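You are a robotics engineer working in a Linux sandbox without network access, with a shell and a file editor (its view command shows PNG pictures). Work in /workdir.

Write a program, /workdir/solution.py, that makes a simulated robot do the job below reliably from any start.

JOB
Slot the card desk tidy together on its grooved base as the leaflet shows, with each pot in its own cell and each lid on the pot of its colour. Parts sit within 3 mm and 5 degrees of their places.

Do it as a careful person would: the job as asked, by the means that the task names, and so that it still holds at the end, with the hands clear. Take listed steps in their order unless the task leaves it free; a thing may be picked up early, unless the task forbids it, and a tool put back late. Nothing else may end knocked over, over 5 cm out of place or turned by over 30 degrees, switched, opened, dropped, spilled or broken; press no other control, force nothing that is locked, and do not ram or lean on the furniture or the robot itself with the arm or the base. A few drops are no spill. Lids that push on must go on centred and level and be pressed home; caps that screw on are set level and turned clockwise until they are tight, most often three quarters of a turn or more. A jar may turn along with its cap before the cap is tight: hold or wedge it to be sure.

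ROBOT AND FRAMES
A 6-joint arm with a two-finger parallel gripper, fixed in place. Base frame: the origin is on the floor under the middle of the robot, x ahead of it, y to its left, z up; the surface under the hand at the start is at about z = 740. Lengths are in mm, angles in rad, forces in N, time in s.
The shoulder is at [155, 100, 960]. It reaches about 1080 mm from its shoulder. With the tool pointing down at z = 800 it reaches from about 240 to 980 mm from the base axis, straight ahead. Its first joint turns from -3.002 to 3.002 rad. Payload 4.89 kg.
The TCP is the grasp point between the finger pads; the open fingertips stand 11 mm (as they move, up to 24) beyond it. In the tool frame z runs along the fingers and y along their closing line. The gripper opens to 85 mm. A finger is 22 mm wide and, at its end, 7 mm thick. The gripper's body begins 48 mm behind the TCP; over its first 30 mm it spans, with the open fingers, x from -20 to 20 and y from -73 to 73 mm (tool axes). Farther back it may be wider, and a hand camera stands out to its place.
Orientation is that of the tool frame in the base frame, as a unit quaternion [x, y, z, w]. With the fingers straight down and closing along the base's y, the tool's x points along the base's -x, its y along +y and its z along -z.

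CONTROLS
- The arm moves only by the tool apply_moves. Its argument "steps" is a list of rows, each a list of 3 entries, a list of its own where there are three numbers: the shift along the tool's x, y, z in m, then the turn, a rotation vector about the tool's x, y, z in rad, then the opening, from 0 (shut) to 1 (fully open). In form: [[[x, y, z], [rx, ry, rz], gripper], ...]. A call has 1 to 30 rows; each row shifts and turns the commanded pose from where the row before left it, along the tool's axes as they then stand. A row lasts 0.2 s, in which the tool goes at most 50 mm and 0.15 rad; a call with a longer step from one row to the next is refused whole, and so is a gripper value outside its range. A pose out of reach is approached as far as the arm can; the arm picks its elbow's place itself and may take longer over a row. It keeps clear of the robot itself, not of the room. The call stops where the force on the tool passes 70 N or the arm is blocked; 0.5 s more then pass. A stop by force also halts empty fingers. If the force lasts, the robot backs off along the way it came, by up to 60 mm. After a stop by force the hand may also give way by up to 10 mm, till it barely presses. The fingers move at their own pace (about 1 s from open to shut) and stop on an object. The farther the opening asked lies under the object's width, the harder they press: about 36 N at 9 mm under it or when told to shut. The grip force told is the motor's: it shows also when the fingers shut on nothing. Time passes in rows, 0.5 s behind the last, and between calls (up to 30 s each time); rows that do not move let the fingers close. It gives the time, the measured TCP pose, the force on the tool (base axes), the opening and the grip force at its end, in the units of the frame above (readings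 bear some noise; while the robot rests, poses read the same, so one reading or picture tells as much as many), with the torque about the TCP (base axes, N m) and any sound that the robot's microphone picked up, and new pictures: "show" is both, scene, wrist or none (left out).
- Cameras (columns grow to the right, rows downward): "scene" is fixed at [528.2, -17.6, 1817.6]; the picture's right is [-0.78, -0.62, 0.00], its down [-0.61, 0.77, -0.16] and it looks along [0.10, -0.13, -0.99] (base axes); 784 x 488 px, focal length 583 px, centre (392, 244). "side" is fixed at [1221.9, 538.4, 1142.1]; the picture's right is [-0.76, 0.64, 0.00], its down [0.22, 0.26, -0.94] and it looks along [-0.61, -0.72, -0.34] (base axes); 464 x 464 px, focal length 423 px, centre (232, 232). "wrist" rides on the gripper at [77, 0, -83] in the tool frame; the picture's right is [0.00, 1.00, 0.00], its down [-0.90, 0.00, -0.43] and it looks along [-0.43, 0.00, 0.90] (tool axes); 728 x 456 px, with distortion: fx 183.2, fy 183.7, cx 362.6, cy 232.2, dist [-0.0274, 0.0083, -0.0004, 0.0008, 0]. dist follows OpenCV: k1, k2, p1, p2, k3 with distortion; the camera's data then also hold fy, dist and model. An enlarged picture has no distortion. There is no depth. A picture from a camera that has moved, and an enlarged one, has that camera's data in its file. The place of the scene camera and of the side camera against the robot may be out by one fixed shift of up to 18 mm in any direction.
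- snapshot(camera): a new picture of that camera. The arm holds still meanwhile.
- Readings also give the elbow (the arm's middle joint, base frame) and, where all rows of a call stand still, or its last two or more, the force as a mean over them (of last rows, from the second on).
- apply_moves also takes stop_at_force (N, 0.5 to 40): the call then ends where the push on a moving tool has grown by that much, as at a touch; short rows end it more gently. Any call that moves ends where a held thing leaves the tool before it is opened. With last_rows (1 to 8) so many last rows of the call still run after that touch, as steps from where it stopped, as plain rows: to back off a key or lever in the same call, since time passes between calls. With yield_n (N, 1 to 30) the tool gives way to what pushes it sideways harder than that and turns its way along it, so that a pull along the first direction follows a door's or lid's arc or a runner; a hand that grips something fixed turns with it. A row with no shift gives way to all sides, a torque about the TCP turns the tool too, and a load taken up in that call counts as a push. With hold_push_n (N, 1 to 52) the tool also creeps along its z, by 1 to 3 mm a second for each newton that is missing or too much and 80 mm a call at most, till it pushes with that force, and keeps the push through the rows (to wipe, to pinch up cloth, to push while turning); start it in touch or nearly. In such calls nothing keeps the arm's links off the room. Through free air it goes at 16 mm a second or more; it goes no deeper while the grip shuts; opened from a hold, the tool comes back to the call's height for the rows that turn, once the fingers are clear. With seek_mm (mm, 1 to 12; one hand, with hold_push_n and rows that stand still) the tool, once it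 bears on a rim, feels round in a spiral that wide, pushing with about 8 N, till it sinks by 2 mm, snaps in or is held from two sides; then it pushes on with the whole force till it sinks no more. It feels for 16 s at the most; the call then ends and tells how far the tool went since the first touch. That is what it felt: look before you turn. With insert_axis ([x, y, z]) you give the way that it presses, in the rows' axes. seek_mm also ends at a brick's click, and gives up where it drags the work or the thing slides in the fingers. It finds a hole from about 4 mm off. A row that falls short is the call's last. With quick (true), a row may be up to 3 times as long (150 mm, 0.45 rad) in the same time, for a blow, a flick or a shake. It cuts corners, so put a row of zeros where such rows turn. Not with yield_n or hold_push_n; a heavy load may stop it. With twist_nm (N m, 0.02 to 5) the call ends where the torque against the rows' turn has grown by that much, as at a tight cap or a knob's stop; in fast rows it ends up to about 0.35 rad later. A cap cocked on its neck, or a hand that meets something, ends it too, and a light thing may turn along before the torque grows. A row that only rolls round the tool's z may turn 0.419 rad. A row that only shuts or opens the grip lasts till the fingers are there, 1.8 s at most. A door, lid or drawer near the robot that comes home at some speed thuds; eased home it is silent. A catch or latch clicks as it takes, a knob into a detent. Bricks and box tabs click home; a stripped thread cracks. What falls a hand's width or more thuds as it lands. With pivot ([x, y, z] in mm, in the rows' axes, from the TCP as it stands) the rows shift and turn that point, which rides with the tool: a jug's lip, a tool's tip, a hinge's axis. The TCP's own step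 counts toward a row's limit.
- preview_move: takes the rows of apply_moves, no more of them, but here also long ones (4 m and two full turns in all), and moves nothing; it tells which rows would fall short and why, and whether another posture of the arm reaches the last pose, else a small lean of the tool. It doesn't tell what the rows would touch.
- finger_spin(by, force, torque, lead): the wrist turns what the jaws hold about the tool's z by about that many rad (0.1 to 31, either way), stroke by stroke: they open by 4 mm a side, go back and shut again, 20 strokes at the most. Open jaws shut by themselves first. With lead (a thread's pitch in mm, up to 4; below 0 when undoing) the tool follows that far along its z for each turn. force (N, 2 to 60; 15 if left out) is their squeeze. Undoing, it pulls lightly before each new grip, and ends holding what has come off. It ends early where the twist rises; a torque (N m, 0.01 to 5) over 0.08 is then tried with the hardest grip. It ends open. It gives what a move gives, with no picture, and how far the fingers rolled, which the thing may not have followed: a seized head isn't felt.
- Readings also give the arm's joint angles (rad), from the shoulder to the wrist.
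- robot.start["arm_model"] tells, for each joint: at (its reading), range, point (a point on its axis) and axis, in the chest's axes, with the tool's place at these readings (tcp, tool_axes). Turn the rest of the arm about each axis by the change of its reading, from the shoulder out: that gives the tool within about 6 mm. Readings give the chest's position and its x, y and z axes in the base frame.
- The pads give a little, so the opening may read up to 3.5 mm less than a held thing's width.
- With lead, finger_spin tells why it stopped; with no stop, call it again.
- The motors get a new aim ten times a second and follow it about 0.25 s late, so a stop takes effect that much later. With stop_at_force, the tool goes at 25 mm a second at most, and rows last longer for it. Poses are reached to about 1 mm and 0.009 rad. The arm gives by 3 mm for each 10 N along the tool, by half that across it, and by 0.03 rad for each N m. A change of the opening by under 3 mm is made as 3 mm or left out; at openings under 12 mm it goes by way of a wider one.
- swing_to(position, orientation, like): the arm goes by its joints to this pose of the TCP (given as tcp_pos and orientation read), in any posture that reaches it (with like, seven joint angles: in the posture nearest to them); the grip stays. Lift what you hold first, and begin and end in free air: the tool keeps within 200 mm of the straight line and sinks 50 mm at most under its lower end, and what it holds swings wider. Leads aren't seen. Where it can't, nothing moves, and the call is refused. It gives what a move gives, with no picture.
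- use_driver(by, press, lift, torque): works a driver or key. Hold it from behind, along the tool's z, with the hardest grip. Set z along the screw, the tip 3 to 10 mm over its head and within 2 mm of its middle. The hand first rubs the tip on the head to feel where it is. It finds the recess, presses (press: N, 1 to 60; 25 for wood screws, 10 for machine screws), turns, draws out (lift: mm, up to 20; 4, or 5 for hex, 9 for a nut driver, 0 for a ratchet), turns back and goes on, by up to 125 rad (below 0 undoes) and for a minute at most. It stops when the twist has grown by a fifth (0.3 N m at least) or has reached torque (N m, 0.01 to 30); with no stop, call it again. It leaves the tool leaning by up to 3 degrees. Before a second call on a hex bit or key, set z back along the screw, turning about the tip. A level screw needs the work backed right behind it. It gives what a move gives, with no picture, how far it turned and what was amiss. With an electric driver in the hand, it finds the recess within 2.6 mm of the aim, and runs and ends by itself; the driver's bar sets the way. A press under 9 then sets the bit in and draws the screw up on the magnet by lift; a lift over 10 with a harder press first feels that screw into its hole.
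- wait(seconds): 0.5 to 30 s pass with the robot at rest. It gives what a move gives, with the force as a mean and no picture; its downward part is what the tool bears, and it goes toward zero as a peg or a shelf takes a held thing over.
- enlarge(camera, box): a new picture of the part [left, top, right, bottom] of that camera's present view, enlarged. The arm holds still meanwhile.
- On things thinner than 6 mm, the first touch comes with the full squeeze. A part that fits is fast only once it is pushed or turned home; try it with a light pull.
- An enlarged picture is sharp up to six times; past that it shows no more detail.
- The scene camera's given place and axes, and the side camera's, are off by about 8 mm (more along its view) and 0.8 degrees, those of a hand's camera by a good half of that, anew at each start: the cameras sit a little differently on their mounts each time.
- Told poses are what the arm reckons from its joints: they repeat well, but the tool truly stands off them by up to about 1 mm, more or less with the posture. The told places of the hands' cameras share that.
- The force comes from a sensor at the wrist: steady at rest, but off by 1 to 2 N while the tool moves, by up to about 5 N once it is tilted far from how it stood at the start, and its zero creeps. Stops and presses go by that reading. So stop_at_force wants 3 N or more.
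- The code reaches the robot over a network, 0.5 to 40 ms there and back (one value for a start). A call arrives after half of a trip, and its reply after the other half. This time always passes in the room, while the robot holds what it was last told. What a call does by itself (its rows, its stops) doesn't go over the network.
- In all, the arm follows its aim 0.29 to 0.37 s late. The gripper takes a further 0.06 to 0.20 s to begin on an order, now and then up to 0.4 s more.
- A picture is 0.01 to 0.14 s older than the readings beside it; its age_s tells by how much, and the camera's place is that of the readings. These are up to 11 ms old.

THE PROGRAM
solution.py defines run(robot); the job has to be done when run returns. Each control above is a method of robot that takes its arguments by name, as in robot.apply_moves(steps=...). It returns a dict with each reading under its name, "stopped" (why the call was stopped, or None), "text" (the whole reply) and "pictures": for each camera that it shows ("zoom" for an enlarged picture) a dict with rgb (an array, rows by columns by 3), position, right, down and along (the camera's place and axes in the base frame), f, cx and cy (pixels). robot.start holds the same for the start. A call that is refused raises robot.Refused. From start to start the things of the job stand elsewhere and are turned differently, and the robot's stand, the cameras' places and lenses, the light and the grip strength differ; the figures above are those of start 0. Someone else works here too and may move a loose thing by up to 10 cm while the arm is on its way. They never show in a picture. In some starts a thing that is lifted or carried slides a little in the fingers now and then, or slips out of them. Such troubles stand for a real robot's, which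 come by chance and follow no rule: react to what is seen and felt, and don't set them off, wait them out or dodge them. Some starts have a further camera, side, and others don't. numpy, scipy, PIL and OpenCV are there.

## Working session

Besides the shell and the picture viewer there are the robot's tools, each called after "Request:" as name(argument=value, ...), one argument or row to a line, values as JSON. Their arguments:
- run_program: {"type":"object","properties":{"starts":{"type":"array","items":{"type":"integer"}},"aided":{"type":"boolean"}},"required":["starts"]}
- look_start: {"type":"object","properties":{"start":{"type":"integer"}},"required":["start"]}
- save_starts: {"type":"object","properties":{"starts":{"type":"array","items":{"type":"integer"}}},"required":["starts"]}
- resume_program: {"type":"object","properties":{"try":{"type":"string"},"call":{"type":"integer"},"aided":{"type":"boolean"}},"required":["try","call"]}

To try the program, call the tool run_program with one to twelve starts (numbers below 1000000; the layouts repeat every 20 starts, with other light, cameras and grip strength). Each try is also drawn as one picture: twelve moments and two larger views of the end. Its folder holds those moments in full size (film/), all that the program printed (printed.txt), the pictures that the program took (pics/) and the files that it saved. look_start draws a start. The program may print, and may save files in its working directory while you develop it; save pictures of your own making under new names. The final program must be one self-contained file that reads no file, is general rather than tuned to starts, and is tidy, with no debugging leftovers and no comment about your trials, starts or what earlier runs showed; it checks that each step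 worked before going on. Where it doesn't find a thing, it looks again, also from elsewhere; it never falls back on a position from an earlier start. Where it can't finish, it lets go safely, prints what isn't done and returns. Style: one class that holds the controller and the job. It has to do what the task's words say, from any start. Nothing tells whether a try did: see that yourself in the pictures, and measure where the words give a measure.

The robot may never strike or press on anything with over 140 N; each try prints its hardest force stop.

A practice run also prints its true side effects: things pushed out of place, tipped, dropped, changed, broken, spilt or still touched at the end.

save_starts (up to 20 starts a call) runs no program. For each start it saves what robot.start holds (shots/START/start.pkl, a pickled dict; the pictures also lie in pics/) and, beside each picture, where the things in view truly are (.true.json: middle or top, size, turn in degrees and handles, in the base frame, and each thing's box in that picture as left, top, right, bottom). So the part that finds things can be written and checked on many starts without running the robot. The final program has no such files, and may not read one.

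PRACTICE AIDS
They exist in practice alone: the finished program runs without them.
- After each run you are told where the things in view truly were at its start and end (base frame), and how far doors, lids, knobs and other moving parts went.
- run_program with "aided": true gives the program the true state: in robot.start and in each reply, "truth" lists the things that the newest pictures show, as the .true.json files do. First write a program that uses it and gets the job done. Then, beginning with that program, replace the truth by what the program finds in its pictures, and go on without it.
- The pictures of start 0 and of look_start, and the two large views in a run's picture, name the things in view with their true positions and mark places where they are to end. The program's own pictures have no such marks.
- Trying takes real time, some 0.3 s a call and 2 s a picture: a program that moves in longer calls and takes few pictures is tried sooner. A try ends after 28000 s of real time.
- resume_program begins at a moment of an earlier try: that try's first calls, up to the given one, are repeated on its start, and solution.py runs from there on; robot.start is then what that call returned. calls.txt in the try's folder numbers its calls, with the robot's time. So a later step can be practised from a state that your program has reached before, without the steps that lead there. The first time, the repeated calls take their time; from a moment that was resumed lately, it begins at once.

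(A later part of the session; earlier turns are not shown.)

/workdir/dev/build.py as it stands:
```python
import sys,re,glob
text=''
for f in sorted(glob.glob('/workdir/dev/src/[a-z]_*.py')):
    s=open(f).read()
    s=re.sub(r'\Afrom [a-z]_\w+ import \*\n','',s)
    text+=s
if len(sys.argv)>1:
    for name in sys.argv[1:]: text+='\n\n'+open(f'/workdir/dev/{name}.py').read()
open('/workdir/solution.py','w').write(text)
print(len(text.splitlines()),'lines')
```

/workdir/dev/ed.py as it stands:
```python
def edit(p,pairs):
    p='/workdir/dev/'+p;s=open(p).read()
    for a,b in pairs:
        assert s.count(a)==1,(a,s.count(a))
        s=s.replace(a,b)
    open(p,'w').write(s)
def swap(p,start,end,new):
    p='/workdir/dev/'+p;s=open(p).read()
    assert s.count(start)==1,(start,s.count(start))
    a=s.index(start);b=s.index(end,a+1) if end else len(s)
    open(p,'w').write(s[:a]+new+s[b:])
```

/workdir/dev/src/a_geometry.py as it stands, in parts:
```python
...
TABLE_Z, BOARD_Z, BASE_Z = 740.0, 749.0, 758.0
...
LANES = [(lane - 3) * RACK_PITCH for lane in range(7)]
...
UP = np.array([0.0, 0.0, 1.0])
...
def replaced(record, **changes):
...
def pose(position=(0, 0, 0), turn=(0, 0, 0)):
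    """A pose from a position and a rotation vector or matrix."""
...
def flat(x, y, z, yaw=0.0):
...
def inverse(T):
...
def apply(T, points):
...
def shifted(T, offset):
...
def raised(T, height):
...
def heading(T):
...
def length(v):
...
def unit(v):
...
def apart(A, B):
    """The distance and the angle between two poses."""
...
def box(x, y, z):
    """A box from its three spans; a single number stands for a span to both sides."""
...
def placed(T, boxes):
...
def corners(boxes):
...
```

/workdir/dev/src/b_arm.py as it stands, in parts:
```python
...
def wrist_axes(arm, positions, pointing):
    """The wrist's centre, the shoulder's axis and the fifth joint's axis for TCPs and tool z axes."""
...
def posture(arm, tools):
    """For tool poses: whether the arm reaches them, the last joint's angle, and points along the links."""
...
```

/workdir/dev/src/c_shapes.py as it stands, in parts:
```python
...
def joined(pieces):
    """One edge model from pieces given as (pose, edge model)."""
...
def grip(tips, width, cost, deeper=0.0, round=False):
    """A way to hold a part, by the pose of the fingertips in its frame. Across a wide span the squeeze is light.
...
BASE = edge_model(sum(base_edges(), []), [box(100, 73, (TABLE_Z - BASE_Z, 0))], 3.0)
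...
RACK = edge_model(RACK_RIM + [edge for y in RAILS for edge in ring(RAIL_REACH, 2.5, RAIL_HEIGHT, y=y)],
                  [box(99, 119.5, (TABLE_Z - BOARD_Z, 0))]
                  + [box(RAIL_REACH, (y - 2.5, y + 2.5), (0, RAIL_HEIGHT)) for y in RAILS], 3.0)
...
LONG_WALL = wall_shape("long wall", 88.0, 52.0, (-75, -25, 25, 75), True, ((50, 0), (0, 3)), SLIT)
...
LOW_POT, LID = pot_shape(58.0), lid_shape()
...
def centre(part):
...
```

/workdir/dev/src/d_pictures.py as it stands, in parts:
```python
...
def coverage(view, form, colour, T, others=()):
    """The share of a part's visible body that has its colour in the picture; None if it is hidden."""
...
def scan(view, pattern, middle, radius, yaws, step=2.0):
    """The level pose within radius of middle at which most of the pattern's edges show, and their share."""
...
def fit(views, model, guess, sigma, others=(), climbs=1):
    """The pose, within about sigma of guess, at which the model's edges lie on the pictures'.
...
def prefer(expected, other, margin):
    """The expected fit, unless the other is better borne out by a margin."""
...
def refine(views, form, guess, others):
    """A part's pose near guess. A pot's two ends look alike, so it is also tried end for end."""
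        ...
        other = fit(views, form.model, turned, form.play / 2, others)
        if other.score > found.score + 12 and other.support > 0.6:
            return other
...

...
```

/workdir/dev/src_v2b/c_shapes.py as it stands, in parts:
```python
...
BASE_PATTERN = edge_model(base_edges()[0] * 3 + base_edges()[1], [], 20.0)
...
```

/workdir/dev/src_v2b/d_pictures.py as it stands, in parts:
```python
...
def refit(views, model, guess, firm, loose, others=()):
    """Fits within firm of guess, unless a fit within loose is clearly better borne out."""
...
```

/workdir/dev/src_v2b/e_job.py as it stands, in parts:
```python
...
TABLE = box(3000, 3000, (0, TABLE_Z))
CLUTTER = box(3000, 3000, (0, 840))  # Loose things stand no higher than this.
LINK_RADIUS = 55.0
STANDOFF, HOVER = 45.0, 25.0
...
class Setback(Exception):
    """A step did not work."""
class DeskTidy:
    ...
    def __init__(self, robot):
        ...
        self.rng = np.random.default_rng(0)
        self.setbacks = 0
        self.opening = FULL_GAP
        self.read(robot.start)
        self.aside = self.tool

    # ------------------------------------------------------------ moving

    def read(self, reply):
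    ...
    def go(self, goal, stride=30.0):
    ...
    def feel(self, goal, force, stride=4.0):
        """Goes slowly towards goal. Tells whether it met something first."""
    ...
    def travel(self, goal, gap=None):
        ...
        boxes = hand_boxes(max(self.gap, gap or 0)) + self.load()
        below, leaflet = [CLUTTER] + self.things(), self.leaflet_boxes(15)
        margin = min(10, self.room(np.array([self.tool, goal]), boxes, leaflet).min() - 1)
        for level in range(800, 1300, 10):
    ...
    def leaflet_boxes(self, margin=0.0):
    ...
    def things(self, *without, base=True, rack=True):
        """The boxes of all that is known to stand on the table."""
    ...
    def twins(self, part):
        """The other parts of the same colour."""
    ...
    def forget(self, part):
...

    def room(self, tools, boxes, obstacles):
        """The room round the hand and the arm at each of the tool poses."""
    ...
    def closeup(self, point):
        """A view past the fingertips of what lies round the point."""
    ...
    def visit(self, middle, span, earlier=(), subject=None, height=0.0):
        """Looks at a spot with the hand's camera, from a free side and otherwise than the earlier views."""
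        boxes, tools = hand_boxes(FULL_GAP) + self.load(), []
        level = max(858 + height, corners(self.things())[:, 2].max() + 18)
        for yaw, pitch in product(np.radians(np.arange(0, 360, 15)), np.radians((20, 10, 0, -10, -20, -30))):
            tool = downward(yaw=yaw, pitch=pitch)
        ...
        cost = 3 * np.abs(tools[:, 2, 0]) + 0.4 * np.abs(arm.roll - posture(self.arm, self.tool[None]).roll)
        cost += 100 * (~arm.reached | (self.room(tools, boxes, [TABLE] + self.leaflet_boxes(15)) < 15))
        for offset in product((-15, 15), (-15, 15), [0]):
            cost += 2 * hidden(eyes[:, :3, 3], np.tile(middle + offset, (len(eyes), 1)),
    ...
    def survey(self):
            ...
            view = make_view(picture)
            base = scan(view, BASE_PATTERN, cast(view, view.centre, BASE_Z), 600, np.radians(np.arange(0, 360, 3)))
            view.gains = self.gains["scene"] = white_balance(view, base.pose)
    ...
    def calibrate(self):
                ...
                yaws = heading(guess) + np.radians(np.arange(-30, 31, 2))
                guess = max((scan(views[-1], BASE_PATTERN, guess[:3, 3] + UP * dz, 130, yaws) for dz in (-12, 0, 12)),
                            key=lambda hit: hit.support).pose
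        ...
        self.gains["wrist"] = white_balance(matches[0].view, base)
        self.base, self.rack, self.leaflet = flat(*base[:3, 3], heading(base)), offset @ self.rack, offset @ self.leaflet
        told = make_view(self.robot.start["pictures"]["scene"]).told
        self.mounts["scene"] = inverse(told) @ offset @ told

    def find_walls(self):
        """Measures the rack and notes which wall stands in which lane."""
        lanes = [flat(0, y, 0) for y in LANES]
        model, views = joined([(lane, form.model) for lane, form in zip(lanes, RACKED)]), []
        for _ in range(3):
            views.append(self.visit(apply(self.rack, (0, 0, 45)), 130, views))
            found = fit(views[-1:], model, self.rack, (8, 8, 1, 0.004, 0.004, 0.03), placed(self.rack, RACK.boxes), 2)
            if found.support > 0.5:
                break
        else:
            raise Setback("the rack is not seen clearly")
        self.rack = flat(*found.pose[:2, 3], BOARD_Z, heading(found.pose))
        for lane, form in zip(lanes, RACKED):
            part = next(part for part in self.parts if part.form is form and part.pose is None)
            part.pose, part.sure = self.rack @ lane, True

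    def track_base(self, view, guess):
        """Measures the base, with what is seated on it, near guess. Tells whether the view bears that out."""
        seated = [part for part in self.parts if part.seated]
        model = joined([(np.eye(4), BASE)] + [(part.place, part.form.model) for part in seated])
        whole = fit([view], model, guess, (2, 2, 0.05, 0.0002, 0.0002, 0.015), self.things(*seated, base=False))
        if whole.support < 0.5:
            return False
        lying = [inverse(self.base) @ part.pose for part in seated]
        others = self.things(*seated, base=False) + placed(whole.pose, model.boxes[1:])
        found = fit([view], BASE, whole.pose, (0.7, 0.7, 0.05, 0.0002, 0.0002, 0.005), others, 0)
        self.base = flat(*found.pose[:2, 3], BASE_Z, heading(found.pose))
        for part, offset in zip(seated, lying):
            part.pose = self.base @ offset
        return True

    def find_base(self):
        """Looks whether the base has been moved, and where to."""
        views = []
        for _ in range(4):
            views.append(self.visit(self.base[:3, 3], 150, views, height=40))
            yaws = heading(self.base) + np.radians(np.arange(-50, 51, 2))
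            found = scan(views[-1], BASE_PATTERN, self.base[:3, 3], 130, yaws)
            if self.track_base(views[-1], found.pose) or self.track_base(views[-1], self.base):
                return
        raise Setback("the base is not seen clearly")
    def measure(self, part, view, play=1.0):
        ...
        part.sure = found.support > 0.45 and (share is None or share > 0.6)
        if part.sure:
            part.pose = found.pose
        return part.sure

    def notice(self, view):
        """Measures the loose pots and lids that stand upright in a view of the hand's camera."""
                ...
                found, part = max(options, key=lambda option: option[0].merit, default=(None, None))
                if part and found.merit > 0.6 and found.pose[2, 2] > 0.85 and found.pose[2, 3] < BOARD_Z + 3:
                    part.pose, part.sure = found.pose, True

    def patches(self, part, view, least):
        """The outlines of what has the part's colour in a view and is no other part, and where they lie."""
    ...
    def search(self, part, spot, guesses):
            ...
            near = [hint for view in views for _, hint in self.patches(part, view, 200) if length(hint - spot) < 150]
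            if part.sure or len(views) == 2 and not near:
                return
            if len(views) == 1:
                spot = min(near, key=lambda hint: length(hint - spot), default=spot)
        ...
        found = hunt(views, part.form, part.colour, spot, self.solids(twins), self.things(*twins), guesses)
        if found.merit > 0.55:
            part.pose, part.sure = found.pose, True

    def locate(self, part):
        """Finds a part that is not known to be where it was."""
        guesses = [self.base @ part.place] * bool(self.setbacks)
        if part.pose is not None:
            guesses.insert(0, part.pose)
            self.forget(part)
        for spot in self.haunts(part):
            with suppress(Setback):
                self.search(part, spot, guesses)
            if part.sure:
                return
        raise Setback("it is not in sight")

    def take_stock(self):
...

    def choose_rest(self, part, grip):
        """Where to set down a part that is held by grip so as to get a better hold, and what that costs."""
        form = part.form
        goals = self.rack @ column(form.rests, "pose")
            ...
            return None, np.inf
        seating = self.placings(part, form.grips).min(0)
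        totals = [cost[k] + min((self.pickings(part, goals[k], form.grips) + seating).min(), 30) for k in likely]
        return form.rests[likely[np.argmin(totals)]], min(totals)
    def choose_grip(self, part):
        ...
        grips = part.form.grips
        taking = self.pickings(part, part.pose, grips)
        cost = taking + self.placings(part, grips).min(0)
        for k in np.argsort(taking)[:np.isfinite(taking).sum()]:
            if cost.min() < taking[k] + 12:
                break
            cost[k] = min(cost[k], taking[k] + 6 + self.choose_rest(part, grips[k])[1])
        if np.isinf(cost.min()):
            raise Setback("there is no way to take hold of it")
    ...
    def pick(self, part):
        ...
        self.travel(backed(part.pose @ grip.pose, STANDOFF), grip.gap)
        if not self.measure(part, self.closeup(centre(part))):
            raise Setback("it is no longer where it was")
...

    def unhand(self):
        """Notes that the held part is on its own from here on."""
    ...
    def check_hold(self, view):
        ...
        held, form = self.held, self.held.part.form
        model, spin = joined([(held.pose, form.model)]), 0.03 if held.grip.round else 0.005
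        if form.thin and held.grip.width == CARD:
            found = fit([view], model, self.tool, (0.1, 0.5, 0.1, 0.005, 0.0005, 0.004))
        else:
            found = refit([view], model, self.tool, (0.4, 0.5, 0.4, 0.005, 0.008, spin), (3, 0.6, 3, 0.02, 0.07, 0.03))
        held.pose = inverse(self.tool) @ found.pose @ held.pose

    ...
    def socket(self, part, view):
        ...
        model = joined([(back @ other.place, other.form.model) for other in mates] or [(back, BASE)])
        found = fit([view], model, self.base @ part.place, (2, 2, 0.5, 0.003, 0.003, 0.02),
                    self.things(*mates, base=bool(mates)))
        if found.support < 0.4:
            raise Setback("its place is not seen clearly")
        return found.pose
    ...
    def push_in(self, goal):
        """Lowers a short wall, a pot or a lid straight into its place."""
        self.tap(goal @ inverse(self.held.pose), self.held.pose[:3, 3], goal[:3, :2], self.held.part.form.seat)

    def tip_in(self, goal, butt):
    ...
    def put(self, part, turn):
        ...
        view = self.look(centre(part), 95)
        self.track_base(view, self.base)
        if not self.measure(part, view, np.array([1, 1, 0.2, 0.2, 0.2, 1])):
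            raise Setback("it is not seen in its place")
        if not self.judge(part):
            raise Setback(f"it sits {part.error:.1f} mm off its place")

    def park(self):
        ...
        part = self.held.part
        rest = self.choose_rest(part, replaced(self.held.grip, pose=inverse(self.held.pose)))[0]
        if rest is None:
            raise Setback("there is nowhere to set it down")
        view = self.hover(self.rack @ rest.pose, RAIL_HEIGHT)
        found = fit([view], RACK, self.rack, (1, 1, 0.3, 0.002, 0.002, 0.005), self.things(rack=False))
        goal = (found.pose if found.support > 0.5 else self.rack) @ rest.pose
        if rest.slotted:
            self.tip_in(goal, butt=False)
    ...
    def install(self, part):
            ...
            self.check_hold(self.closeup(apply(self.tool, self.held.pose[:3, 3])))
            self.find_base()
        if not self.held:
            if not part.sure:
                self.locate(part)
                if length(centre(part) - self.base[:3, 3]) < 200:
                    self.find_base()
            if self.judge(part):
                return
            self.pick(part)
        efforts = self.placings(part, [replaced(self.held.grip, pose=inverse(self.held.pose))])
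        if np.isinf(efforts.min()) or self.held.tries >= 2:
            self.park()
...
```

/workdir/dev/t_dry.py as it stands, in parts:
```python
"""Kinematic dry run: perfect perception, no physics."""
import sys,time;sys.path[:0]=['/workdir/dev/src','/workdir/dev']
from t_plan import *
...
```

```bash
cd /workdir/dev && cat > /tmp/p2.py <<'E'
import sys;sys.path.insert(0,'/workdir/dev')
from ed import *
edit('src/d_pictures.py',[('found.score + 12','found.score + 18')])
J='src/e_job.py'
edit(J,[
('''CLUTTER = box(3000, 3000, (0, 840))  # Loose things stand no higher than this.
''',''),
('''        below, leaflet = [CLUTTER] + self.things(), self.leaflet_boxes(15)
''','''        below, leaflet = [box(3000, 3000, (0, self.ceiling()))] + self.things(), self.leaflet_boxes(15)
'''),
('''    def room(self, tools, boxes, obstacles):''','''    def ceiling(self):
        """The height that things may reach unknown to the robot. A lost part may stand on end or on others."""
        lost = [part for part in self.parts if part.pose is None and part.spot is not None]
        return 940 if len(lost) > bool(self.held and self.held.part.spot is not None) else 840

    def room(self, tools, boxes, obstacles):'''),
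('''        level = max(858 + height, corners(self.things())[:, 2].max() + 18)
''','''        level = max(858 + height, self.ceiling() + 18, corners(self.things())[:, 2].max() + 18)
'''),
('''        cost += 100 * (~arm.reached |''','''        cost += self.setbacks * self.rng.uniform(0, 0.5, len(tools))
        cost += 100 * (~arm.reached |'''),
('scan(view, BASE_PATTERN, cast','scan(view, BASE.marks, cast'),
('scan(views[-1], BASE_PATTERN, guess[:3, 3] + UP','scan(views[-1], BASE.marks, guess[:3, 3] + UP'),
('''        self.base, self.rack, self.leaflet = flat(*base[:3, 3], heading(base)), offset @ self.rack, offset @ self.leaflet
''','''        self.base = flat(*base[:3, 3], heading(base))
        self.rack, self.leaflet = offset @ self.rack, offset @ self.leaflet
'''),
('''                if part and found.merit > 0.6 and found.pose[2, 2] > 0.85 and found.pose[2, 3] < BOARD_Z + 3:
                    part.pose, part.sure = found.pose, True
''','''                if part and found.merit > 0.6 and found.pose[2, 2] > 0.85 and found.pose[2, 3] < BOARD_Z + 3:
                    if not part.sure or apart(part.pose, found.pose)[0] > 10:
                        part.pose, part.sure = found.pose, True
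'''),
('''            if part.sure or len(views) == 2 and not near:
                return
''','''            if part.sure or len(views) == 2 and not near and length(spot - self.base[:3, 3]) > 120:
                return
'''),
('''        if found.merit > 0.55:
            part.pose, part.sure = found.pose, True
''','''        if found.merit > 0.55:
            part.pose, part.sure = refine(views, part.form, found.pose, self.things()).pose, True
'''),
('''        if not self.measure(part, self.closeup(centre(part))):''','''        if not self.measure(part, [self.closeup(centre(part))]):'''),
])
edit(J,[('''        lost = [part for part in self.parts if part.pose is None and part.spot is not None]
        return 940 if len(lost) > bool(self.held and self.held.part.spot is not None) else 840
''','''        return 940 if any(part.spot is not None for part in self.parts) else 840
'''),
('''            if part.sure:
                return
        raise Setback("it is not in sight")''','''            if part.sure:
                part.spot = None
                return
        raise Setback("it is not in sight")''')])
swap(J,'    def find_walls(self):','    def notice(self, view):','''    def find_walls(self):
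        """Notes which wall stands in which lane, and measures the rack."""
        for part, y in zip(sorted(self.parts[:len(LANES)], key=lambda wall: wall.form is LONG_WALL), LANES):
            part.pose, part.sure = self.rack @ flat(0, y, 0), True
        self.rack = self.follow(self.rack, RACK)

    def riders(self, frame, stand):
        """The parts on the base or the rack, and the poses that they are taken to have on it."""
        back, reach = inverse(frame), stand.boxes[0][1][:2]
        return [(part, part.place if part.seated else back @ part.pose) for part in self.parts
                if part.pose is not None and (np.abs(apply(back, centre(part))[:2]) < reach).all()]

    def track(self, views, frame, stand, *guesses):
        """The pose of the base or the rack: near frame, unless a guess is better. The parts on it go along."""
        riders, level = self.riders(frame, stand), np.array([1, 1, 0.025, 1e-4, 1e-4, 0.007])
        model = joined([(np.eye(4), stand)] + [(T, part.form.model) for part, T in riders if part.sure])
        others = self.things(*(part for part, _ in riders if part.sure), base=stand is RACK, rack=stand is BASE)
        whole = fit(views, model, frame, level * (2 + 2 * bool(guesses)), others, 1 + bool(guesses))
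        for guess in guesses:
            whole = prefer(whole, fit(views, model, guess, level * 3, others, 2), 0.05)
        if whole.support < 0.5:
            raise Setback("the base or the rack is not seen where it was")
        found = fit(views, stand, whole.pose, level * 0.7, others + placed(whole.pose, model.boxes[len(stand.boxes):]), 0)
        found = flat(*found.pose[:2, 3], frame[2, 3], heading(found.pose))
        for part, _ in riders:
            part.pose = found @ inverse(frame) @ part.pose
        return found

    def follow(self, frame, stand):
        """Looks whether the base or the rack has been moved, and gives its pose."""
        marks = joined([(np.eye(4), stand.marks)] + [(T, part.form.marks) for part, T in self.riders(frame, stand)
                                                     if part.sure and T[2, 2] > 0.99])
        views, yaws = [], heading(frame) + np.radians(np.arange(-50, 51, 2))
        for _ in range(4):
            views.append(self.visit(frame[:3, 3], 200, views, height=50))
            with suppress(Setback):
                return self.track(views[-1:], frame, stand, scan(views[-1], marks, frame[:3, 3], 130, yaws).pose)
        raise Setback("the base or the rack is not in sight")

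    def measure(self, part, views):
        """Refines a part's pose with new views. Tells whether they bear it out."""
        others = self.things(part)
        found = refine(views, part.form, part.pose, others)
        shares = [coverage(view, part.form, part.colour, found.pose, others) for view in views]
        part.sure = found.support > 0.45 and np.mean([share for share in shares if share is not None] or 1) > 0.6
        if part.sure:
            part.pose = found.pose
        return part.sure

''')
edit(J,[
('''        guesses = [self.base @ part.place] * bool(self.setbacks)
        if part.pose is not None:
            guesses.insert(0, part.pose)
            self.forget(part)
''','''        spot = part.spot if part.pose is None else centre(part)
        if spot is not None:
            with suppress(Setback):
                self.follow_stands(spot)
        guesses = [self.base @ part.place] * bool(self.setbacks)
        if part.pose is not None:
            guesses.insert(0, part.pose)
            self.forget(part)
'''),
('''    def measure(self, part, views):''','''    def follow_stands(self, spot):
        """Looks whether the base or the rack has been moved, if it is near the spot."""
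        if length((spot - self.base[:3, 3])[:2]) < 170:
            self.base = self.follow(self.base, BASE)
        if length((spot - self.rack[:3, 3])[:2]) < 170:
            self.rack = self.follow(self.rack, RACK)

    def measure(self, part, views):'''),
('''    def choose_rest(self, part, grip):
        """Where to set down a part that is held by grip so as to get a better hold, and what that costs."""
''','''    def choose_rest(self, part, grip, seating):
        """Where to set down a part that is held by grip so as to get a better hold, and what that costs.

        seating is the cost of seating the part with each of its grips.
        """
'''),
('''        seating = self.placings(part, form.grips).min(0)
''',''),
('''        taking = self.pickings(part, part.pose, grips)
        cost = taking + self.placings(part, grips).min(0)
        for k in np.argsort(taking)[:np.isfinite(taking).sum()]:
            if cost.min() < taking[k] + 12:
                break
            cost[k] = min(cost[k], taking[k] + 6 + self.choose_rest(part, grips[k])[1])
''','''        taking, seating = self.pickings(part, part.pose, grips), self.placings(part, grips).min(0)
        cost = taking + seating
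        for rank, k in enumerate(np.argsort(taking)[:np.isfinite(taking).sum()]):
            if cost.min() < taking[k] + 12 + rank:
                break
            cost[k] = min(cost[k], taking[k] + 6 + self.choose_rest(part, grips[k], seating)[1])
'''),
('''        rest = self.choose_rest(part, replaced(self.held.grip, pose=inverse(self.held.pose)))[0]
''','''        rest = self.choose_rest(part, self.hold(), self.placings(part, part.form.grips).min(0))[0]
'''),
('''        efforts = self.placings(part, [replaced(self.held.grip, pose=inverse(self.held.pose))])
''','''        efforts = self.placings(part, [self.hold()])
'''),
('''    def unhand(self):''','''    def hold(self):
        """The grip as the part is now taken to sit in the fingers."""
        return replaced(self.held.grip, pose=inverse(self.held.pose))

    def unhand(self):'''),
('''        model, spin = joined([(held.pose, form.model)]), 0.03 if held.grip.round else 0.005
''','''        model, spin = joined([(held.pose, form.model)]), 0.06 if held.grip.round else 0.005
'''),
('''            found = refit([view], model, self.tool, (0.4, 0.5, 0.4, 0.005, 0.008, spin), (3, 0.6, 3, 0.02, 0.07, 0.03))
''','''            found = prefer(fit([view], model, self.tool, (0.4, 0.5, 0.4, 0.005, 0.008, spin)),
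                           fit([view], model, self.tool, (3, 0.6, 3, 0.02, 0.07, spin + 0.03), climbs=2), 0.2)
'''),
('''        found = fit([view], model, self.base @ part.place, (2, 2, 0.5, 0.003, 0.003, 0.02),
                    self.things(*mates, base=bool(mates)))
        if found.support < 0.4:
''','''        guess = self.base @ part.place
        if part.form is LID:
            guess[:2, 3] = mates[0].pose[:2, 3]
        found = fit([view], model, guess, (2, 2, 0.5, 0.003, 0.003, 0.02), self.things(*mates, base=bool(mates)))
        if found.asked < 20:
            return guess
        if found.support < 0.4:
'''),
('''        """Lowers a short wall, a pot or a lid straight into its place."""
        self.tap(goal @ inverse(self.held.pose), self.held.pose[:3, 3], goal[:3, :2], self.held.part.form.seat)
''','''        """Lowers a short wall, a pot or a lid straight into its place, and wiggles home what may have caught."""
        tool, form = goal @ inverse(self.held.pose), self.held.part.form
        self.tap(tool, self.held.pose[:3, 3], goal[:3, :2], form.seat)
        if form is LID or self.tool[2, 3] > tool[2, 3] + 2:
            middle, way = self.tool, unit(np.cross(tool[:3, 1], UP))
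            for side in (1.5, -1.5, 0):
                self.go(raised(shifted(middle, side * way), self.tool[2, 3] - middle[2, 3] + 2))
                self.feel(raised(self.tool, tool[2, 3] - self.tool[2, 3] - 5), form.seat.press, 2.5)
'''),
('''        self.track_base(view, self.base)
        if not self.measure(part, view, np.array([1, 1, 0.2, 0.2, 0.2, 1])):
            raise Setback("it is not seen in its place")
        if not self.judge(part):
            raise Setback(f"it sits {part.error:.1f} mm off its place")
''','''        with suppress(Setback):
            self.base = self.track([view], self.base, BASE)
        part.sure = self.measure(part, [view]) and self.judge(part)
        if not part.sure:
            raise Setback("it is not seen in its place")
'''),
('''        found = fit([view], RACK, self.rack, (1, 1, 0.3, 0.002, 0.002, 0.005), self.things(rack=False))
        goal = (found.pose if found.support > 0.5 else self.rack) @ rest.pose
''','''        self.rack = self.track([view], self.rack, RACK)
        goal = self.rack @ rest.pose
'''),
('''            self.find_base()
        if not self.held:
            if not part.sure:
                self.locate(part)
                if length(centre(part) - self.base[:3, 3]) < 200:
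                    self.find_base()
''','''            self.follow_stands(self.tool[:3, 3])
        if not self.held:
            if not part.sure:
                self.locate(part)
'''),
('''        self.setbacks = 0
        self.find_base()
        for part in self.parts:
            if part.form is LID or part.form.kind == "pot" and not self.twins(part):
                view = self.visit(centre(part), 95, subject=part)
                part.seated = self.measure(part, view, np.array([1, 1, 0.2, 0.2, 0.2, 1])) and self.judge(part)
''','''        self.base, views = self.follow(self.base, BASE), []
        for _ in range(4):
            views.append(self.visit(apply(self.base, (0, 0, 60)), 95, views))
        self.base = self.track(views, self.base, BASE)
        for part in self.parts:
            if part.form is LID or part.form.kind == "pot" and not self.twins(part):
                part.seated = part.sure = self.measure(part, views) and self.judge(part)
'''),
])
E
python3 /tmp/p2.py && grep -n "RACKED\|BASE_PATTERN\|RACK_PATTERN\|refit\|track_base\|find_base\|CLUTTER" src/*.py *.py | grep -v "^t_\|^exp\|^vision\|^coarse"; cat t_dry.py
```

```text
src/c_shapes.py:217:RACKED = [SHORT_WALL] * 4 + [LONG_WALL] * 3
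src/d_pictures.py:108:    walls = np.concatenate([form.body + (0, y, 0) for form, y in zip(RACKED, LANES)])
debug.py:15:    if caller == 'refit': caller = sys._getframe(2).f_code.co_name
"""Kinematic dry run: perfect perception, no physics."""
import sys,time;sys.path[:0]=['/workdir/dev/src','/workdir/dev']
from t_plan import *
import e_job
class Dry(DeskTidy):
    rows=0
    def move(s,poses,gap=None,**g):
        if gap is not None: s.opening=gap; s.gap=max(gap,s.width)if gap<s.width+1 else gap
        s.gripping=True; s.rows+=len(poses)
        bad=~posture(s.arm,np.array(poses)).reached
        if bad.any(): s.notes.append(f'unreached{bad.sum()}/{len(bad)}@{sys._getframe(1).f_code.co_name}')
        s.tool=poses[-1]; return False
    def look(s,*a,**k): return Record(screens=[],pose=s.tool@CAMERA)
    def measure(s,p,v,play=1): p.sure=True; return True
    def check_hold(s,v): pass
    def socket(s,p,v): return s.base@p.place
    def track_base(s,v,g): return True
    def find_base(s): s.visit(s.base[:3,3],150,height=40)
    def locate(s,p):
        vs=[]
        for _ in range(4): vs.append(s.visit(np.array([*centre(p)[:2],768]),100,vs,height=30))
        p.sure=True
    def choose_grip(s,p):
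        g=super().choose_grip(p); s.width=g.width
        s.notes.append(f'{p.name[:4]}:{g.cost:.0f}'+(f'w{g.width:.0f}' if g.width>20 else '')+f'/{np.degrees(np.arccos(-(p.pose@g.pose)[2,2])):.0f}'); return g
    def tap(s,tool,*a): s.tool=tool
    def feel(s,goal,f,stride=4.):
        if f==6 and stride==2.0: goal=raised(s.tool,-3)
        if f==3 and stride==2.5: goal=raised(s.tool,-HOVER)
        return super().feel(goal,f,stride)
    def park(s):
        p=s.held.part; super().park(); s.notes.append(f'park(up={p.pose[2,:3].round(1)})')
e_job.fit=lambda v,m,g,*a,**k: Record(pose=g,support=1.)
def dry(n):
    j=make(n); j.__class__=Dry; j.notes=[]; j.width=0
    for p in j.parts: p.sure=True
    t=json.load(open(f'shots/{n}/pics/000_scene.true.json'))['things']
    for x in t:
        for p in j.parts:
            if p.name==x['name'].replace('card ','') and x['tilt']>60:
                p.pose=flat(*x['centre'],np.radians(x['yaw']))@pose(turn=(0,np.pi/2,0))@inverse(p.form.bounds[0])
    return j
if __name__=='__main__':
  e_job.print=lambda *a: j.notes.append('!'+' '.join(map(str,a)))
  for n in range(int(sys.argv[1]),int(sys.argv[2])):
    j=dry(n);t0=time.time()
    try:
        for p in j.parts:
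            if p.pose is None: p.pose=j.base@p.place
            j.persist(p.name,lambda:j.install(p))
        j.review(); j.finish()
    except Setback as e: j.notes.append(str(e))
    print(n,' '.join(j.notes),j.rows,round(time.time()-t0,1),flush=True)
```

```bash
cd /workdir/dev && python3 - <<'E'
from ed import *
edit('debug.py',[("if caller == 'refit': caller = sys._getframe(2).f_code.co_name","if caller == 'refine': caller = sys._getframe(2).f_code.co_name")])
edit('t_dry.py',[("def measure(s,p,v,play=1)","def measure(s,p,v)"),("    def track_base(s,v,g): return True\n    def find_base(s): s.visit(s.base[:3,3],150,height=40)\n","    def track(s,v,f,*a): return f\n    def follow(s,f,st): s.visit(f[:3,3],200,height=50); return f\n"),
("        vs=[]\n        for _ in range(4): vs.append(s.visit(np.array([*centre(p)[:2],768]),100,vs,height=30))\n        p.sure=True","        vs=[];p.spot=centre(p)\n        for _ in range(4): vs.append(s.visit(np.array([*centre(p)[:2],768]),100,vs,height=30))\n        p.sure=True;p.spot=None"),
("        for p in j.parts:\n            if p.pose is None: p.pose=j.base@p.place\n","        for p in j.parts:\n            if p.pose is not None: j.locate(p)\n        for p in j.parts:\n            if p.pose is None: p.pose=j.base@p.place\n")])
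E
cd .. && (python3 dev/t_dry.py 0 10 > /tmp/d0.txt 2>&1 & python3 dev/t_dry.py 10 20 > /tmp/d1.txt 2>&1; wait; cat /tmp/d0.txt /tmp/d1.txt | sed 's/back:[0-9]*\/[0-9]* midd:[0-9]*\/[0-9]* fron:[0-9]*\/[0-9]*//; s/shor:0\/0 //g' | cut -c1-330)
```

```text
0 unreached2/2@go unreached1/18@travel unreached3/30@travel unreached2/2@go unreached2/33@travel unreached2/2@go  blue:0/0 oran:0/0 teal:0/0 yell:0/0 red :0/0 yell:0/0 red :0/0 blue:0/0 2005 36.3
1  blue:0/0 oran:0/0 teal:0/0 yell:0/0 red :0/0 yell:0/0 red :0/0 blue:3/25 2015 38.6
2 unreached2/2@go unreached3/30@travel  blue:0/0 oran:0/0 teal:0/0 yell:0/0 red :0/0 yell:0/0 red :0/0 blue:0/0 1998 32.5
3  blue:0/0 oran:0/0 teal:0/0 yell:0/0 red :0/0 yell:0/0 red :0/0 blue:0/0 1950 31.7
4 unreached2/2@go  blue:0/0 oran:0/0 teal:0/0 yell:0/0 red :0/0 yell:0/0 red :0/0 blue:0/0 2082 32.4
5 unreached2/10@travel unreached2/2@go unreached2/14@travel unreached2/2@go unreached11/40@travel  blue:0/0 oran:0/0 teal:0/0 yell:0/0 red :0/0 yell:0/0 red :0/0 blue:0/0 2045 32.2
6  blue:0/0 oran:0/0 teal:0/0 yell:0/0 red :0/0 yell:0/0 red :0/0 blue:0/0 1978 30.0
7  blue:0/0 oran:0/0 teal:0/0 yell:0/0 red :0/0 yell:0/0 red :0/0 blue:0/0 1903 31.4
8  blue:0/0 oran:0/0 teal:0/0 yell:0/0 red :0/0 yell:0/0 red :0/0 blue:0/0 2143 37.0
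9 unreached3/16@travel  blue:0/0 oran:0/0 teal:0/0 yell:2/25 red :0/0 yell:3/25 red :0/0 blue:0/0 2079 33.2
10  shor:2/0 blue:0/0 oran:0/0 teal:0/0 yell:0/0 red :0/0 yell:0/0 red :0/0 blue:0/0 1933 33.9
11  blue:0/0 oran:0/0 teal:0/0 yell:0/0 red :0/0 yell:0/0 red :0/0 blue:0/0 2016 38.6
12 unreached4/30@travel unreached2/2@go unreached2/33@travel unreached5/18@travel unreached1/2@feel  blue:0/0 oran:0/0 teal:0/0 yell:0/0 red :0/0 yell:0/0 red :0/0 blue:0/0 1987 32.0
13  blue:0/0 oran:0/0 teal:0/0 yell:0/0 red :0/0 yell:0/0 red :0/0 blue:0/0 1905 29.9
14 unreached2/15@travel unreached2/2@go unreached1/12@travel  shor:1/10 blue:0/0 oran:0/0 teal:0/0 yell:0/0 red :0/0 yell:0/0 red :0/0 blue:0/0 2063 29.6
15  blue:0/0 oran:0/0 teal:0/0 yell:0/0 red :0/0 yell:0/0 red :0/0 blue:0/0 2139 35.1
16  blue:0/0 oran:0/0 teal:6w45/0 park(up=[-1.  0.  0.]) !teal pot: it needs another hold teal:3/45 yell:0/0 red :0/0 yell:0/0 red :0/0 blue:0/0 2342 47.5
17 unreached3/18@travel unreached2/2@go unreached11/18@travel unreached2/2@go  blue:0/0 oran:0/0 teal:3/45 yell:0/0 red :0/0 yell:0/0 red :0/0 blue:0/0 2003 31.7
18  blue:0/0 oran:0/0 teal:0/0 yell:0/0 red :0/0 yell:0/0 red :0/0 blue:0/0 2096 35.7
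19 unreached2/2@go unreached1/14@travel  blue:0/0 oran:0/0 teal:0/0 yell:0/0 red :0/0 yell:0/0 red :0/0 blue:0/0 1986 32.3
```

```bash
cd /workdir/dev && python3 - <<'E'
from ed import *
edit('src/e_job.py',[('''        cost += 100 * (~arm.reached | (self.room(tools, boxes, [TABLE] + self.leaflet_boxes(15)) < 15))
''','''        cost += 100 * ~(arm.reached & posture(self.arm, raised(tools, 45)).reached)
        cost += 100 * (self.room(tools, boxes, [TABLE] + self.leaflet_boxes(15)) < 15)
''')])
edit('t_dry.py',[("s.notes.append(f'unreached{bad.sum()}/{len(bad)}@{sys._getframe(1).f_code.co_name}')","s.notes.append(f'unreached{bad.sum()}/{len(bad)}@{sys._getframe(1).f_code.co_name}'+why(s.arm,np.array(poses)[bad]))"),
("class Dry(","""def why(arm,tools):
    c,a,f=wrist_axes(arm,tools[:,:3,3],tools[:,:3,2]);far=length(c+arm.link*f-arm.aside*a-arm.foot)
    return f"[far{far.max()-arm.upper-arm.fore:.0f} b{np.arctan2(-a[:,0],a[:,1]).min():.2f} in{(length((c-arm.foot)[:,:2])-arm.aside).min():.0f} r{np.abs(posture(arm,tools).roll).max():.2f}]"
class Dry(""")])
E
cd .. && (for n in 0 2 4 5 9; do python3 dev/t_dry.py $n $((n+1)); done > /tmp/d0.txt 2>&1 & for n in 12 14 17 19 1; do python3 dev/t_dry.py $n $((n+1)); done > /tmp/d1.txt 2>&1; wait; cat /tmp/d0.txt /tmp/d1.txt | sed 's/back:[0-9]*\/[0-9]* midd:[0-9]*\/[0-9]* fron:[0-9]*\/[0-9]*//; s/[a-z ]\{4\}:0\/0 //g' | cut -c1-330)
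```

```text
0  2020 30.9
2  1955 30.5
4  2135 31.8
5  2053 34.2
9  yell:2/25 yell:3/25 2115 39.0
12  1958 29.8
14  shor:1/10 2050 28.9
17  teal:3/45 2043 30.2
19  1969 31.5
1  blue:3/25 2019 37.2
```

```bash
cd /workdir && python3 dev/build.py debug
```

```text
1700 lines
```

Request:
run_program(
  starts=[21,9,37,7,8,10],
)

```text
start 21: the program ran to its end; ended at 830 s after 477 calls; force stops 0; side effects: none; picture: runs/021_start21/film.png
truly, at the start (base frame, mm): grooved base middle [482.0, -495.0, 749.0], turned 176.0 degrees; long card wall middle [722.0, -527.0, 775.0], turned 180.0 degrees; long card wall middle [722.0, -561.0, 775.0], turned 180.0 degrees; long card wall middle [722.0, -595.0, 775.0], turned 180.0 degrees; short card wall middle [722.0, -391.0, 770.0], turned 180.0 degrees; short card wall middle [722.0, -425.0, 770.0], turned 180.0 degrees; short card wall middle [722.0, -459.0, 770.0], turned 180.0 degrees; short card wall middle [722.0, -493.0, 770.0], turned 180.0 degrees; teal card pot middle [392.0, -335.0, 786.0], turned -148.0 degrees; orange card pot middle [290.0, -381.0, 788.0], turned 78.0 degrees; blue card pot middle [220.0, -493.0, 778.0], turned -179.0 degrees; blue card lid middle [26.0, -367.0, 759.0], turned 118.0 degrees; red card pot middle [172.0, -689.0, 769.0], turned 61.0 degrees; red card lid middle [75.0, -563.0, 762.0], turned -121.0 degrees; yellow card pot middle [534.0, -354.0, 769.0], turned 28.0 degrees; yellow card lid middle [202.0, -300.0, 753.0], turned 122.0 degrees
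truly, at the end (base frame, mm): grooved base middle [479.0, -493.0, 749.0], turned 175.0 degrees; long card wall middle [475.0, -542.0, 774.0], turned 175.0 degrees; long card wall middle [479.0, -493.0, 774.0], turned 175.0 degrees; long card wall middle [484.0, -443.0, 774.0], turned 175.0 degrees; short card wall middle [554.0, -499.0, 779.0], turned -95.0 degrees; short card wall middle [504.0, -495.0, 779.0], turned -95.0 degrees; short card wall middle [454.0, -490.0, 779.0], turned -95.0 degrees; short card wall middle [405.0, -486.0, 779.0], turned -95.0 degrees; teal card pot middle [528.0, -521.0, 804.0], turned -5.0 degrees; orange card pot middle [477.0, -517.0, 797.0], turned 175.0 degrees; blue card pot middle [427.0, -513.0, 787.0], turned 85.0 degrees; blue card lid middle [427.0, -513.0, 823.0], turned -5.0 degrees; red card pot middle [532.0, -473.0, 787.0], turned -95.0 degrees; red card lid middle [532.0, -473.0, 823.0], turned 85.0 degrees; yellow card pot middle [482.0, -467.0, 787.0], turned -95.0 degrees; yellow card lid middle [481.0, -467.0, 823.0], turned -5.0 degrees
[477] The desk tidy is complete.

start 9: the program ran to its end; ended at 833 s after 477 calls; force stops 0; side effects: none; picture: runs/021_start9/film.png
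truly, at the start (base frame, mm): grooved base middle [491.0, -495.0, 749.0], turned -170.0 degrees; long card wall middle [740.0, -528.0, 775.0], turned -179.0 degrees; long card wall middle [740.0, -562.0, 775.0], turned -179.0 degrees; long card wall middle [740.0, -596.0, 775.0], turned -179.0 degrees; short card wall middle [738.0, -392.0, 770.0], turned -179.0 degrees; short card wall middle [738.0, -426.0, 770.0], turned -179.0 degrees; short card wall middle [739.0, -460.0, 770.0], turned -179.0 degrees; short card wall middle [739.0, -494.0, 770.0], turned -179.0 degrees; teal card pot middle [134.0, -547.0, 795.0], turned 4.0 degrees; orange card pot middle [202.0, -765.0, 779.0], turned 13.0 degrees; blue card pot middle [220.0, -493.0, 778.0], turned -179.0 degrees; blue card lid middle [218.0, -308.0, 753.0], turned -56.0 degrees; red card pot middle [305.0, -312.0, 769.0], turned -103.0 degrees; red card lid middle [398.0, -361.0, 753.0], turned 169.0 degrees; yellow card pot middle [2.0, -536.0, 774.0], turned -24.0 degrees; yellow card lid middle [64.0, -377.0, 762.0], turned -154.0 degrees
truly, at the end (base frame, mm): grooved base middle [487.0, -495.0, 749.0], turned -170.0 degrees; long card wall middle [496.0, -544.0, 774.0], turned -170.0 degrees; long card wall middle [488.0, -495.0, 774.0], turned -170.0 degrees; long card wall middle [479.0, -446.0, 774.0], turned -170.0 degrees; short card wall middle [561.0, -481.0, 779.0], turned 100.0 degrees; short card wall middle [512.0, -490.0, 779.0], turned 100.0 degrees; short card wall middle [463.0, -499.0, 779.0], turned -80.0 degrees; short card wall middle [414.0, -508.0, 779.0], turned 100.0 degrees; teal card pot middle [541.0, -511.0, 804.0], turned -169.0 degrees; orange card pot middle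 [492.0, -520.0, 797.0], turned -170.0 degrees; blue card pot middle [443.0, -529.0, 787.0], turned -171.0 degrees; blue card lid middle [444.0, -529.0, 823.0], turned 99.0 degrees; red card pot middle [532.0, -461.0, 787.0], turned -170.0 degrees; red card lid middle [532.0, -461.0, 823.0], turned -170.0 degrees; yellow card pot middle [484.0, -470.0, 787.0], turned -170.0 degrees; yellow card lid middle [484.0, -471.0, 823.0], turned -170.0 degrees
[169] short wall 3: it slipped out of the fingers
[296] yellow pot: it has shifted
[379] yellow lid: it slipped out of the fingers
[477] The desk tidy is complete.

start 37: the program ran to its end; ended at 1050 s after 572 calls; force stops 0; side effects: none; picture: runs/021_start37/film.png
truly, at the start (base frame, mm): grooved base middle [720.0, -176.0, 749.0], turned -137.0 degrees; long card wall middle [939.0, -24.0, 775.0], turned -137.0 degrees; long card wall middle [962.0, -49.0, 775.0], turned -137.0 degrees; long card wall middle [986.0, -73.0, 775.0], turned -137.0 degrees; short card wall middle [845.0, 75.0, 770.0], turned -137.0 degrees; short card wall middle [869.0, 50.0, 770.0], turned -137.0 degrees; short card wall middle [892.0, 25.0, 770.0], turned -137.0 degrees; short card wall middle [916.0, 1.0, 770.0], turned -137.0 degrees; teal card pot middle [345.0, -320.0, 763.0], turned 42.0 degrees; orange card pot middle [483.0, -178.0, 779.0], turned -104.0 degrees; blue card pot middle [561.0, -384.0, 778.0], turned -135.0 degrees; blue card lid middle [375.0, -255.0, 753.0], turned 103.0 degrees; red card pot middle [326.0, -376.0, 769.0], turned -29.0 degrees; red card lid middle [358.0, -569.0, 753.0], turned -170.0 degrees; yellow card pot middle [905.0, -208.0, 769.0], turned -155.0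 degrees; yellow card lid middle [634.0, -344.0, 762.0], turned -14.0 degrees
truly, at the end (base frame, mm): grooved base middle [718.0, -179.0, 749.0], turned -137.0 degrees; long card wall middle [753.0, -216.0, 774.0], turned -137.0 degrees; long card wall middle [719.0, -179.0, 774.0], turned -137.0 degrees; long card wall middle [685.0, -142.0, 774.0], turned -137.0 degrees; short card wall middle [774.0, -128.0, 779.0], turned -48.0 degrees; short card wall middle [737.0, -162.0, 779.0], turned 132.0 degrees; short card wall middle [700.0, -196.0, 779.0], turned 132.0 degrees; short card wall middle [663.0, -230.0, 779.0], turned 132.0 degrees; teal card pot middle [772.0, -164.0, 804.0], turned 133.0 degrees; orange card pot middle [736.0, -198.0, 797.0], turned 43.0 degrees; blue card pot middle [698.0, -232.0, 787.0], turned -48.0 degrees; blue card lid middle [698.0, -232.0, 823.0], turned -48.0 degrees; red card pot middle [739.0, -127.0, 787.0], turned 42.0 degrees; red card lid middle [740.0, -127.0, 823.0], turned 132.0 degrees; yellow card pot middle [703.0, -161.0, 787.0], turned -137.0 degrees; yellow card lid middle [703.0, -161.0, 823.0], turned 43.0 degrees
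[275] teal pot: it has shifted
[292] teal pot: it needs another hold
[322] teal pot: it needs another hold
[352] teal pot: it needs another hold
[572] The desk tidy is complete.

start 7: the program ran to its end; ended at 795 s after 468 calls; force stops 0; side effects: none; picture: runs/021_start7/film.png
truly, at the start (base frame, mm): grooved base middle [670.0, -142.0, 749.0], turned -131.0 degrees; long card wall middle [894.0, 8.0, 775.0], turned -138.0 degrees; long card wall middle [917.0, -17.0, 775.0], turned -138.0 degrees; long card wall middle [940.0, -42.0, 775.0], turned -138.0 degrees; short card wall middle [803.0, 109.0, 770.0], turned -138.0 degrees; short card wall middle [826.0, 84.0, 770.0], turned -138.0 degrees; short card wall middle [848.0, 59.0, 770.0], turned -138.0 degrees; short card wall middle [871.0, 34.0, 770.0], turned -138.0 degrees; teal card pot middle [290.0, -318.0, 786.0], turned -2.0 degrees; orange card pot middle [735.0, -270.0, 779.0], turned -57.0 degrees; blue card pot middle [504.0, -334.0, 778.0], turned -134.0 degrees; blue card lid middle [637.0, 10.0, 753.0], turned -23.0 degrees; red card pot middle [551.0, -285.0, 778.0], turned -145.0 degrees; red card lid middle [590.0, -402.0, 762.0], turned -112.0 degrees; yellow card pot middle [556.0, -572.0, 769.0], turned -45.0 degrees; yellow card lid middle [433.0, -532.0, 762.0], turned -130.0 degrees
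truly, at the end (base frame, mm): grooved base middle [671.0, -141.0, 749.0], turned -130.0 degrees; long card wall middle [709.0, -174.0, 774.0], turned -130.0 degrees; long card wall middle [671.0, -141.0, 774.0], turned -130.0 degrees; long card wall middle [633.0, -109.0, 774.0], turned -130.0 degrees; short card wall middle [719.0, -84.0, 779.0], turned 140.0 degrees; short card wall middle [687.0, -122.0, 779.0], turned 140.0 degrees; short card wall middle [655.0, -160.0, 779.0], turned 140.0 degrees; short card wall middle [623.0, -199.0, 779.0], turned 140.0 degrees; teal card pot middle [722.0, -119.0, 804.0], turned -130.0 degrees; orange card pot middle [691.0, -157.0, 797.0], turned 140.0 degrees; blue card pot middle [658.0, -197.0, 787.0], turned -130.0 degrees; blue card lid middle [658.0, -198.0, 823.0], turned 139.0 degrees; red card pot middle [685.0, -87.0, 787.0], turned -40.0 degrees; red card lid middle [685.0, -88.0, 823.0], turned -40.0 degrees; yellow card pot middle [651.0, -125.0, 787.0], turned -40.0 degrees; yellow card lid middle [651.0, -124.0, 823.0], turned -40.0 degrees
[468] The desk tidy is complete.

start 8: the program ran to its end; ended at 775 s after 453 calls; force stops 0; side effects: none; picture: runs/021_start8/film.png
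truly, at the start (base frame, mm): grooved base middle [671.0, -137.0, 749.0], turned -139.0 degrees; long card wall middle [880.0, -2.0, 775.0], turned -130.0 degrees; long card wall middle [906.0, -24.0, 775.0], turned -130.0 degrees; long card wall middle [932.0, -46.0, 775.0], turned -130.0 degrees; short card wall middle [776.0, 85.0, 770.0], turned -130.0 degrees; short card wall middle [802.0, 63.0, 770.0], turned -130.0 degrees; short card wall middle [828.0, 41.0, 770.0], turned -130.0 degrees; short card wall middle [854.0, 20.0, 770.0], turned -130.0 degrees; teal card pot middle [585.0, -447.0, 792.0], turned 83.0 degrees; orange card pot middle [391.0, -208.0, 779.0], turned -146.0 degrees; blue card pot middle [504.0, -334.0, 778.0], turned -134.0 degrees; blue card lid middle [552.0, -40.0, 753.0], turned 31.0 degrees; red card pot middle [478.0, -164.0, 774.0], turned 179.0 degrees; red card lid middle [328.0, -289.0, 753.0], turned 128.0 degrees; yellow card pot middle [290.0, -459.0, 769.0], turned 34.0 degrees; yellow card lid middle [644.0, -376.0, 759.0], turned 48.0 degrees
truly, at the end (base frame, mm): grooved base middle [671.0, -135.0, 749.0], turned -139.0 degrees; long card wall middle [704.0, -173.0, 774.0], turned -139.0 degrees; long card wall middle [671.0, -136.0, 774.0], turned -139.0 degrees; long card wall middle [638.0, -98.0, 774.0], turned -139.0 degrees; short card wall middle [727.0, -86.0, 779.0], turned -49.0 degrees; short card wall middle [689.0, -119.0, 779.0], turned 131.0 degrees; short card wall middle [652.0, -152.0, 779.0], turned 131.0 degrees; short card wall middle [614.0, -185.0, 779.0], turned 131.0 degrees; teal card pot middle [725.0, -122.0, 804.0], turned -139.0 degrees; orange card pot middle [687.0, -155.0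, 797.0], turned 42.0 degrees; blue card pot middle [649.0, -189.0, 787.0], turned 131.0 degrees; blue card lid middle [649.0, -188.0, 823.0], turned -139.0 degrees; red card pot middle [692.0, -83.0, 787.0], turned -138.0 degrees; red card lid middle [692.0, -83.0, 823.0], turned 42.0 degrees; yellow card pot middle [654.0, -117.0, 787.0], turned 41.0 degrees; yellow card lid middle [654.0, -117.0, 823.0], turned 131.0 degrees
[453] The desk tidy is complete.

start 10: the program ran to its end; ended at 816 s after 478 calls; force stops 0; side effects: none; picture: runs/021_start10/film.png
truly, at the start (base frame, mm): grooved base middle [674.0, -165.0, 749.0], turned -131.0 degrees; long card wall middle [873.0, -11.0, 775.0], turned -134.0 degrees; long card wall middle [898.0, -35.0, 775.0], turned -134.0 degrees; long card wall middle [922.0, -59.0, 775.0], turned -134.0 degrees; short card wall middle [776.0, 83.0, 770.0], turned -134.0 degrees; short card wall middle [800.0, 60.0, 770.0], turned -134.0 degrees; short card wall middle [824.0, 36.0, 770.0], turned -134.0 degrees; short card wall middle [849.0, 12.0, 770.0], turned -134.0 degrees; teal card pot middle [554.0, -263.0, 795.0], turned -6.0 degrees; orange card pot middle [436.0, -296.0, 788.0], turned 44.0 degrees; blue card pot middle [504.0, -334.0, 778.0], turned -134.0 degrees; blue card lid middle [355.0, -254.0, 753.0], turned 87.0 degrees; red card pot middle [468.0, -141.0, 769.0], turned -120.0 degrees; red card lid middle [252.0, -420.0, 753.0], turned 71.0 degrees; yellow card pot middle [592.0, -529.0, 769.0], turned 160.0 degrees; yellow card lid middle [324.0, -331.0, 759.0], turned -145.0 degrees
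truly, at the end (base frame, mm): grooved base middle [673.0, -164.0, 749.0], turned -131.0 degrees; long card wall middle [711.0, -197.0, 774.0], turned -131.0 degrees; long card wall middle [673.0, -164.0, 774.0], turned -131.0 degrees; long card wall middle [636.0, -131.0, 774.0], turned -131.0 degrees; short card wall middle [723.0, -108.0, 779.0], turned 138.0 degrees; short card wall middle [690.0, -146.0, 779.0], turned 138.0 degrees; short card wall middle [657.0, -183.0, 779.0], turned 138.0 degrees; short card wall middle [623.0, -221.0, 779.0], turned -41.0 degrees; teal card pot middle [726.0, -143.0, 804.0], turned 139.0 degrees; orange card pot middle [692.0, -180.0, 797.0], turned -131.0 degrees; blue card pot middle [658.0, -219.0, 787.0], turned -41.0 degrees; blue card lid middle [658.0, -219.0, 823.0], turned -41.0 degrees; red card pot middle [688.0, -110.0, 787.0], turned -131.0 degrees; red card lid middle [688.0, -110.0, 823.0], turned 139.0 degrees; yellow card pot middle [655.0, -147.0, 787.0], turned 138.0 degrees; yellow card lid middle [655.0, -148.0, 823.0], turned -42.0 degrees
[478] The desk tidy is complete.
```

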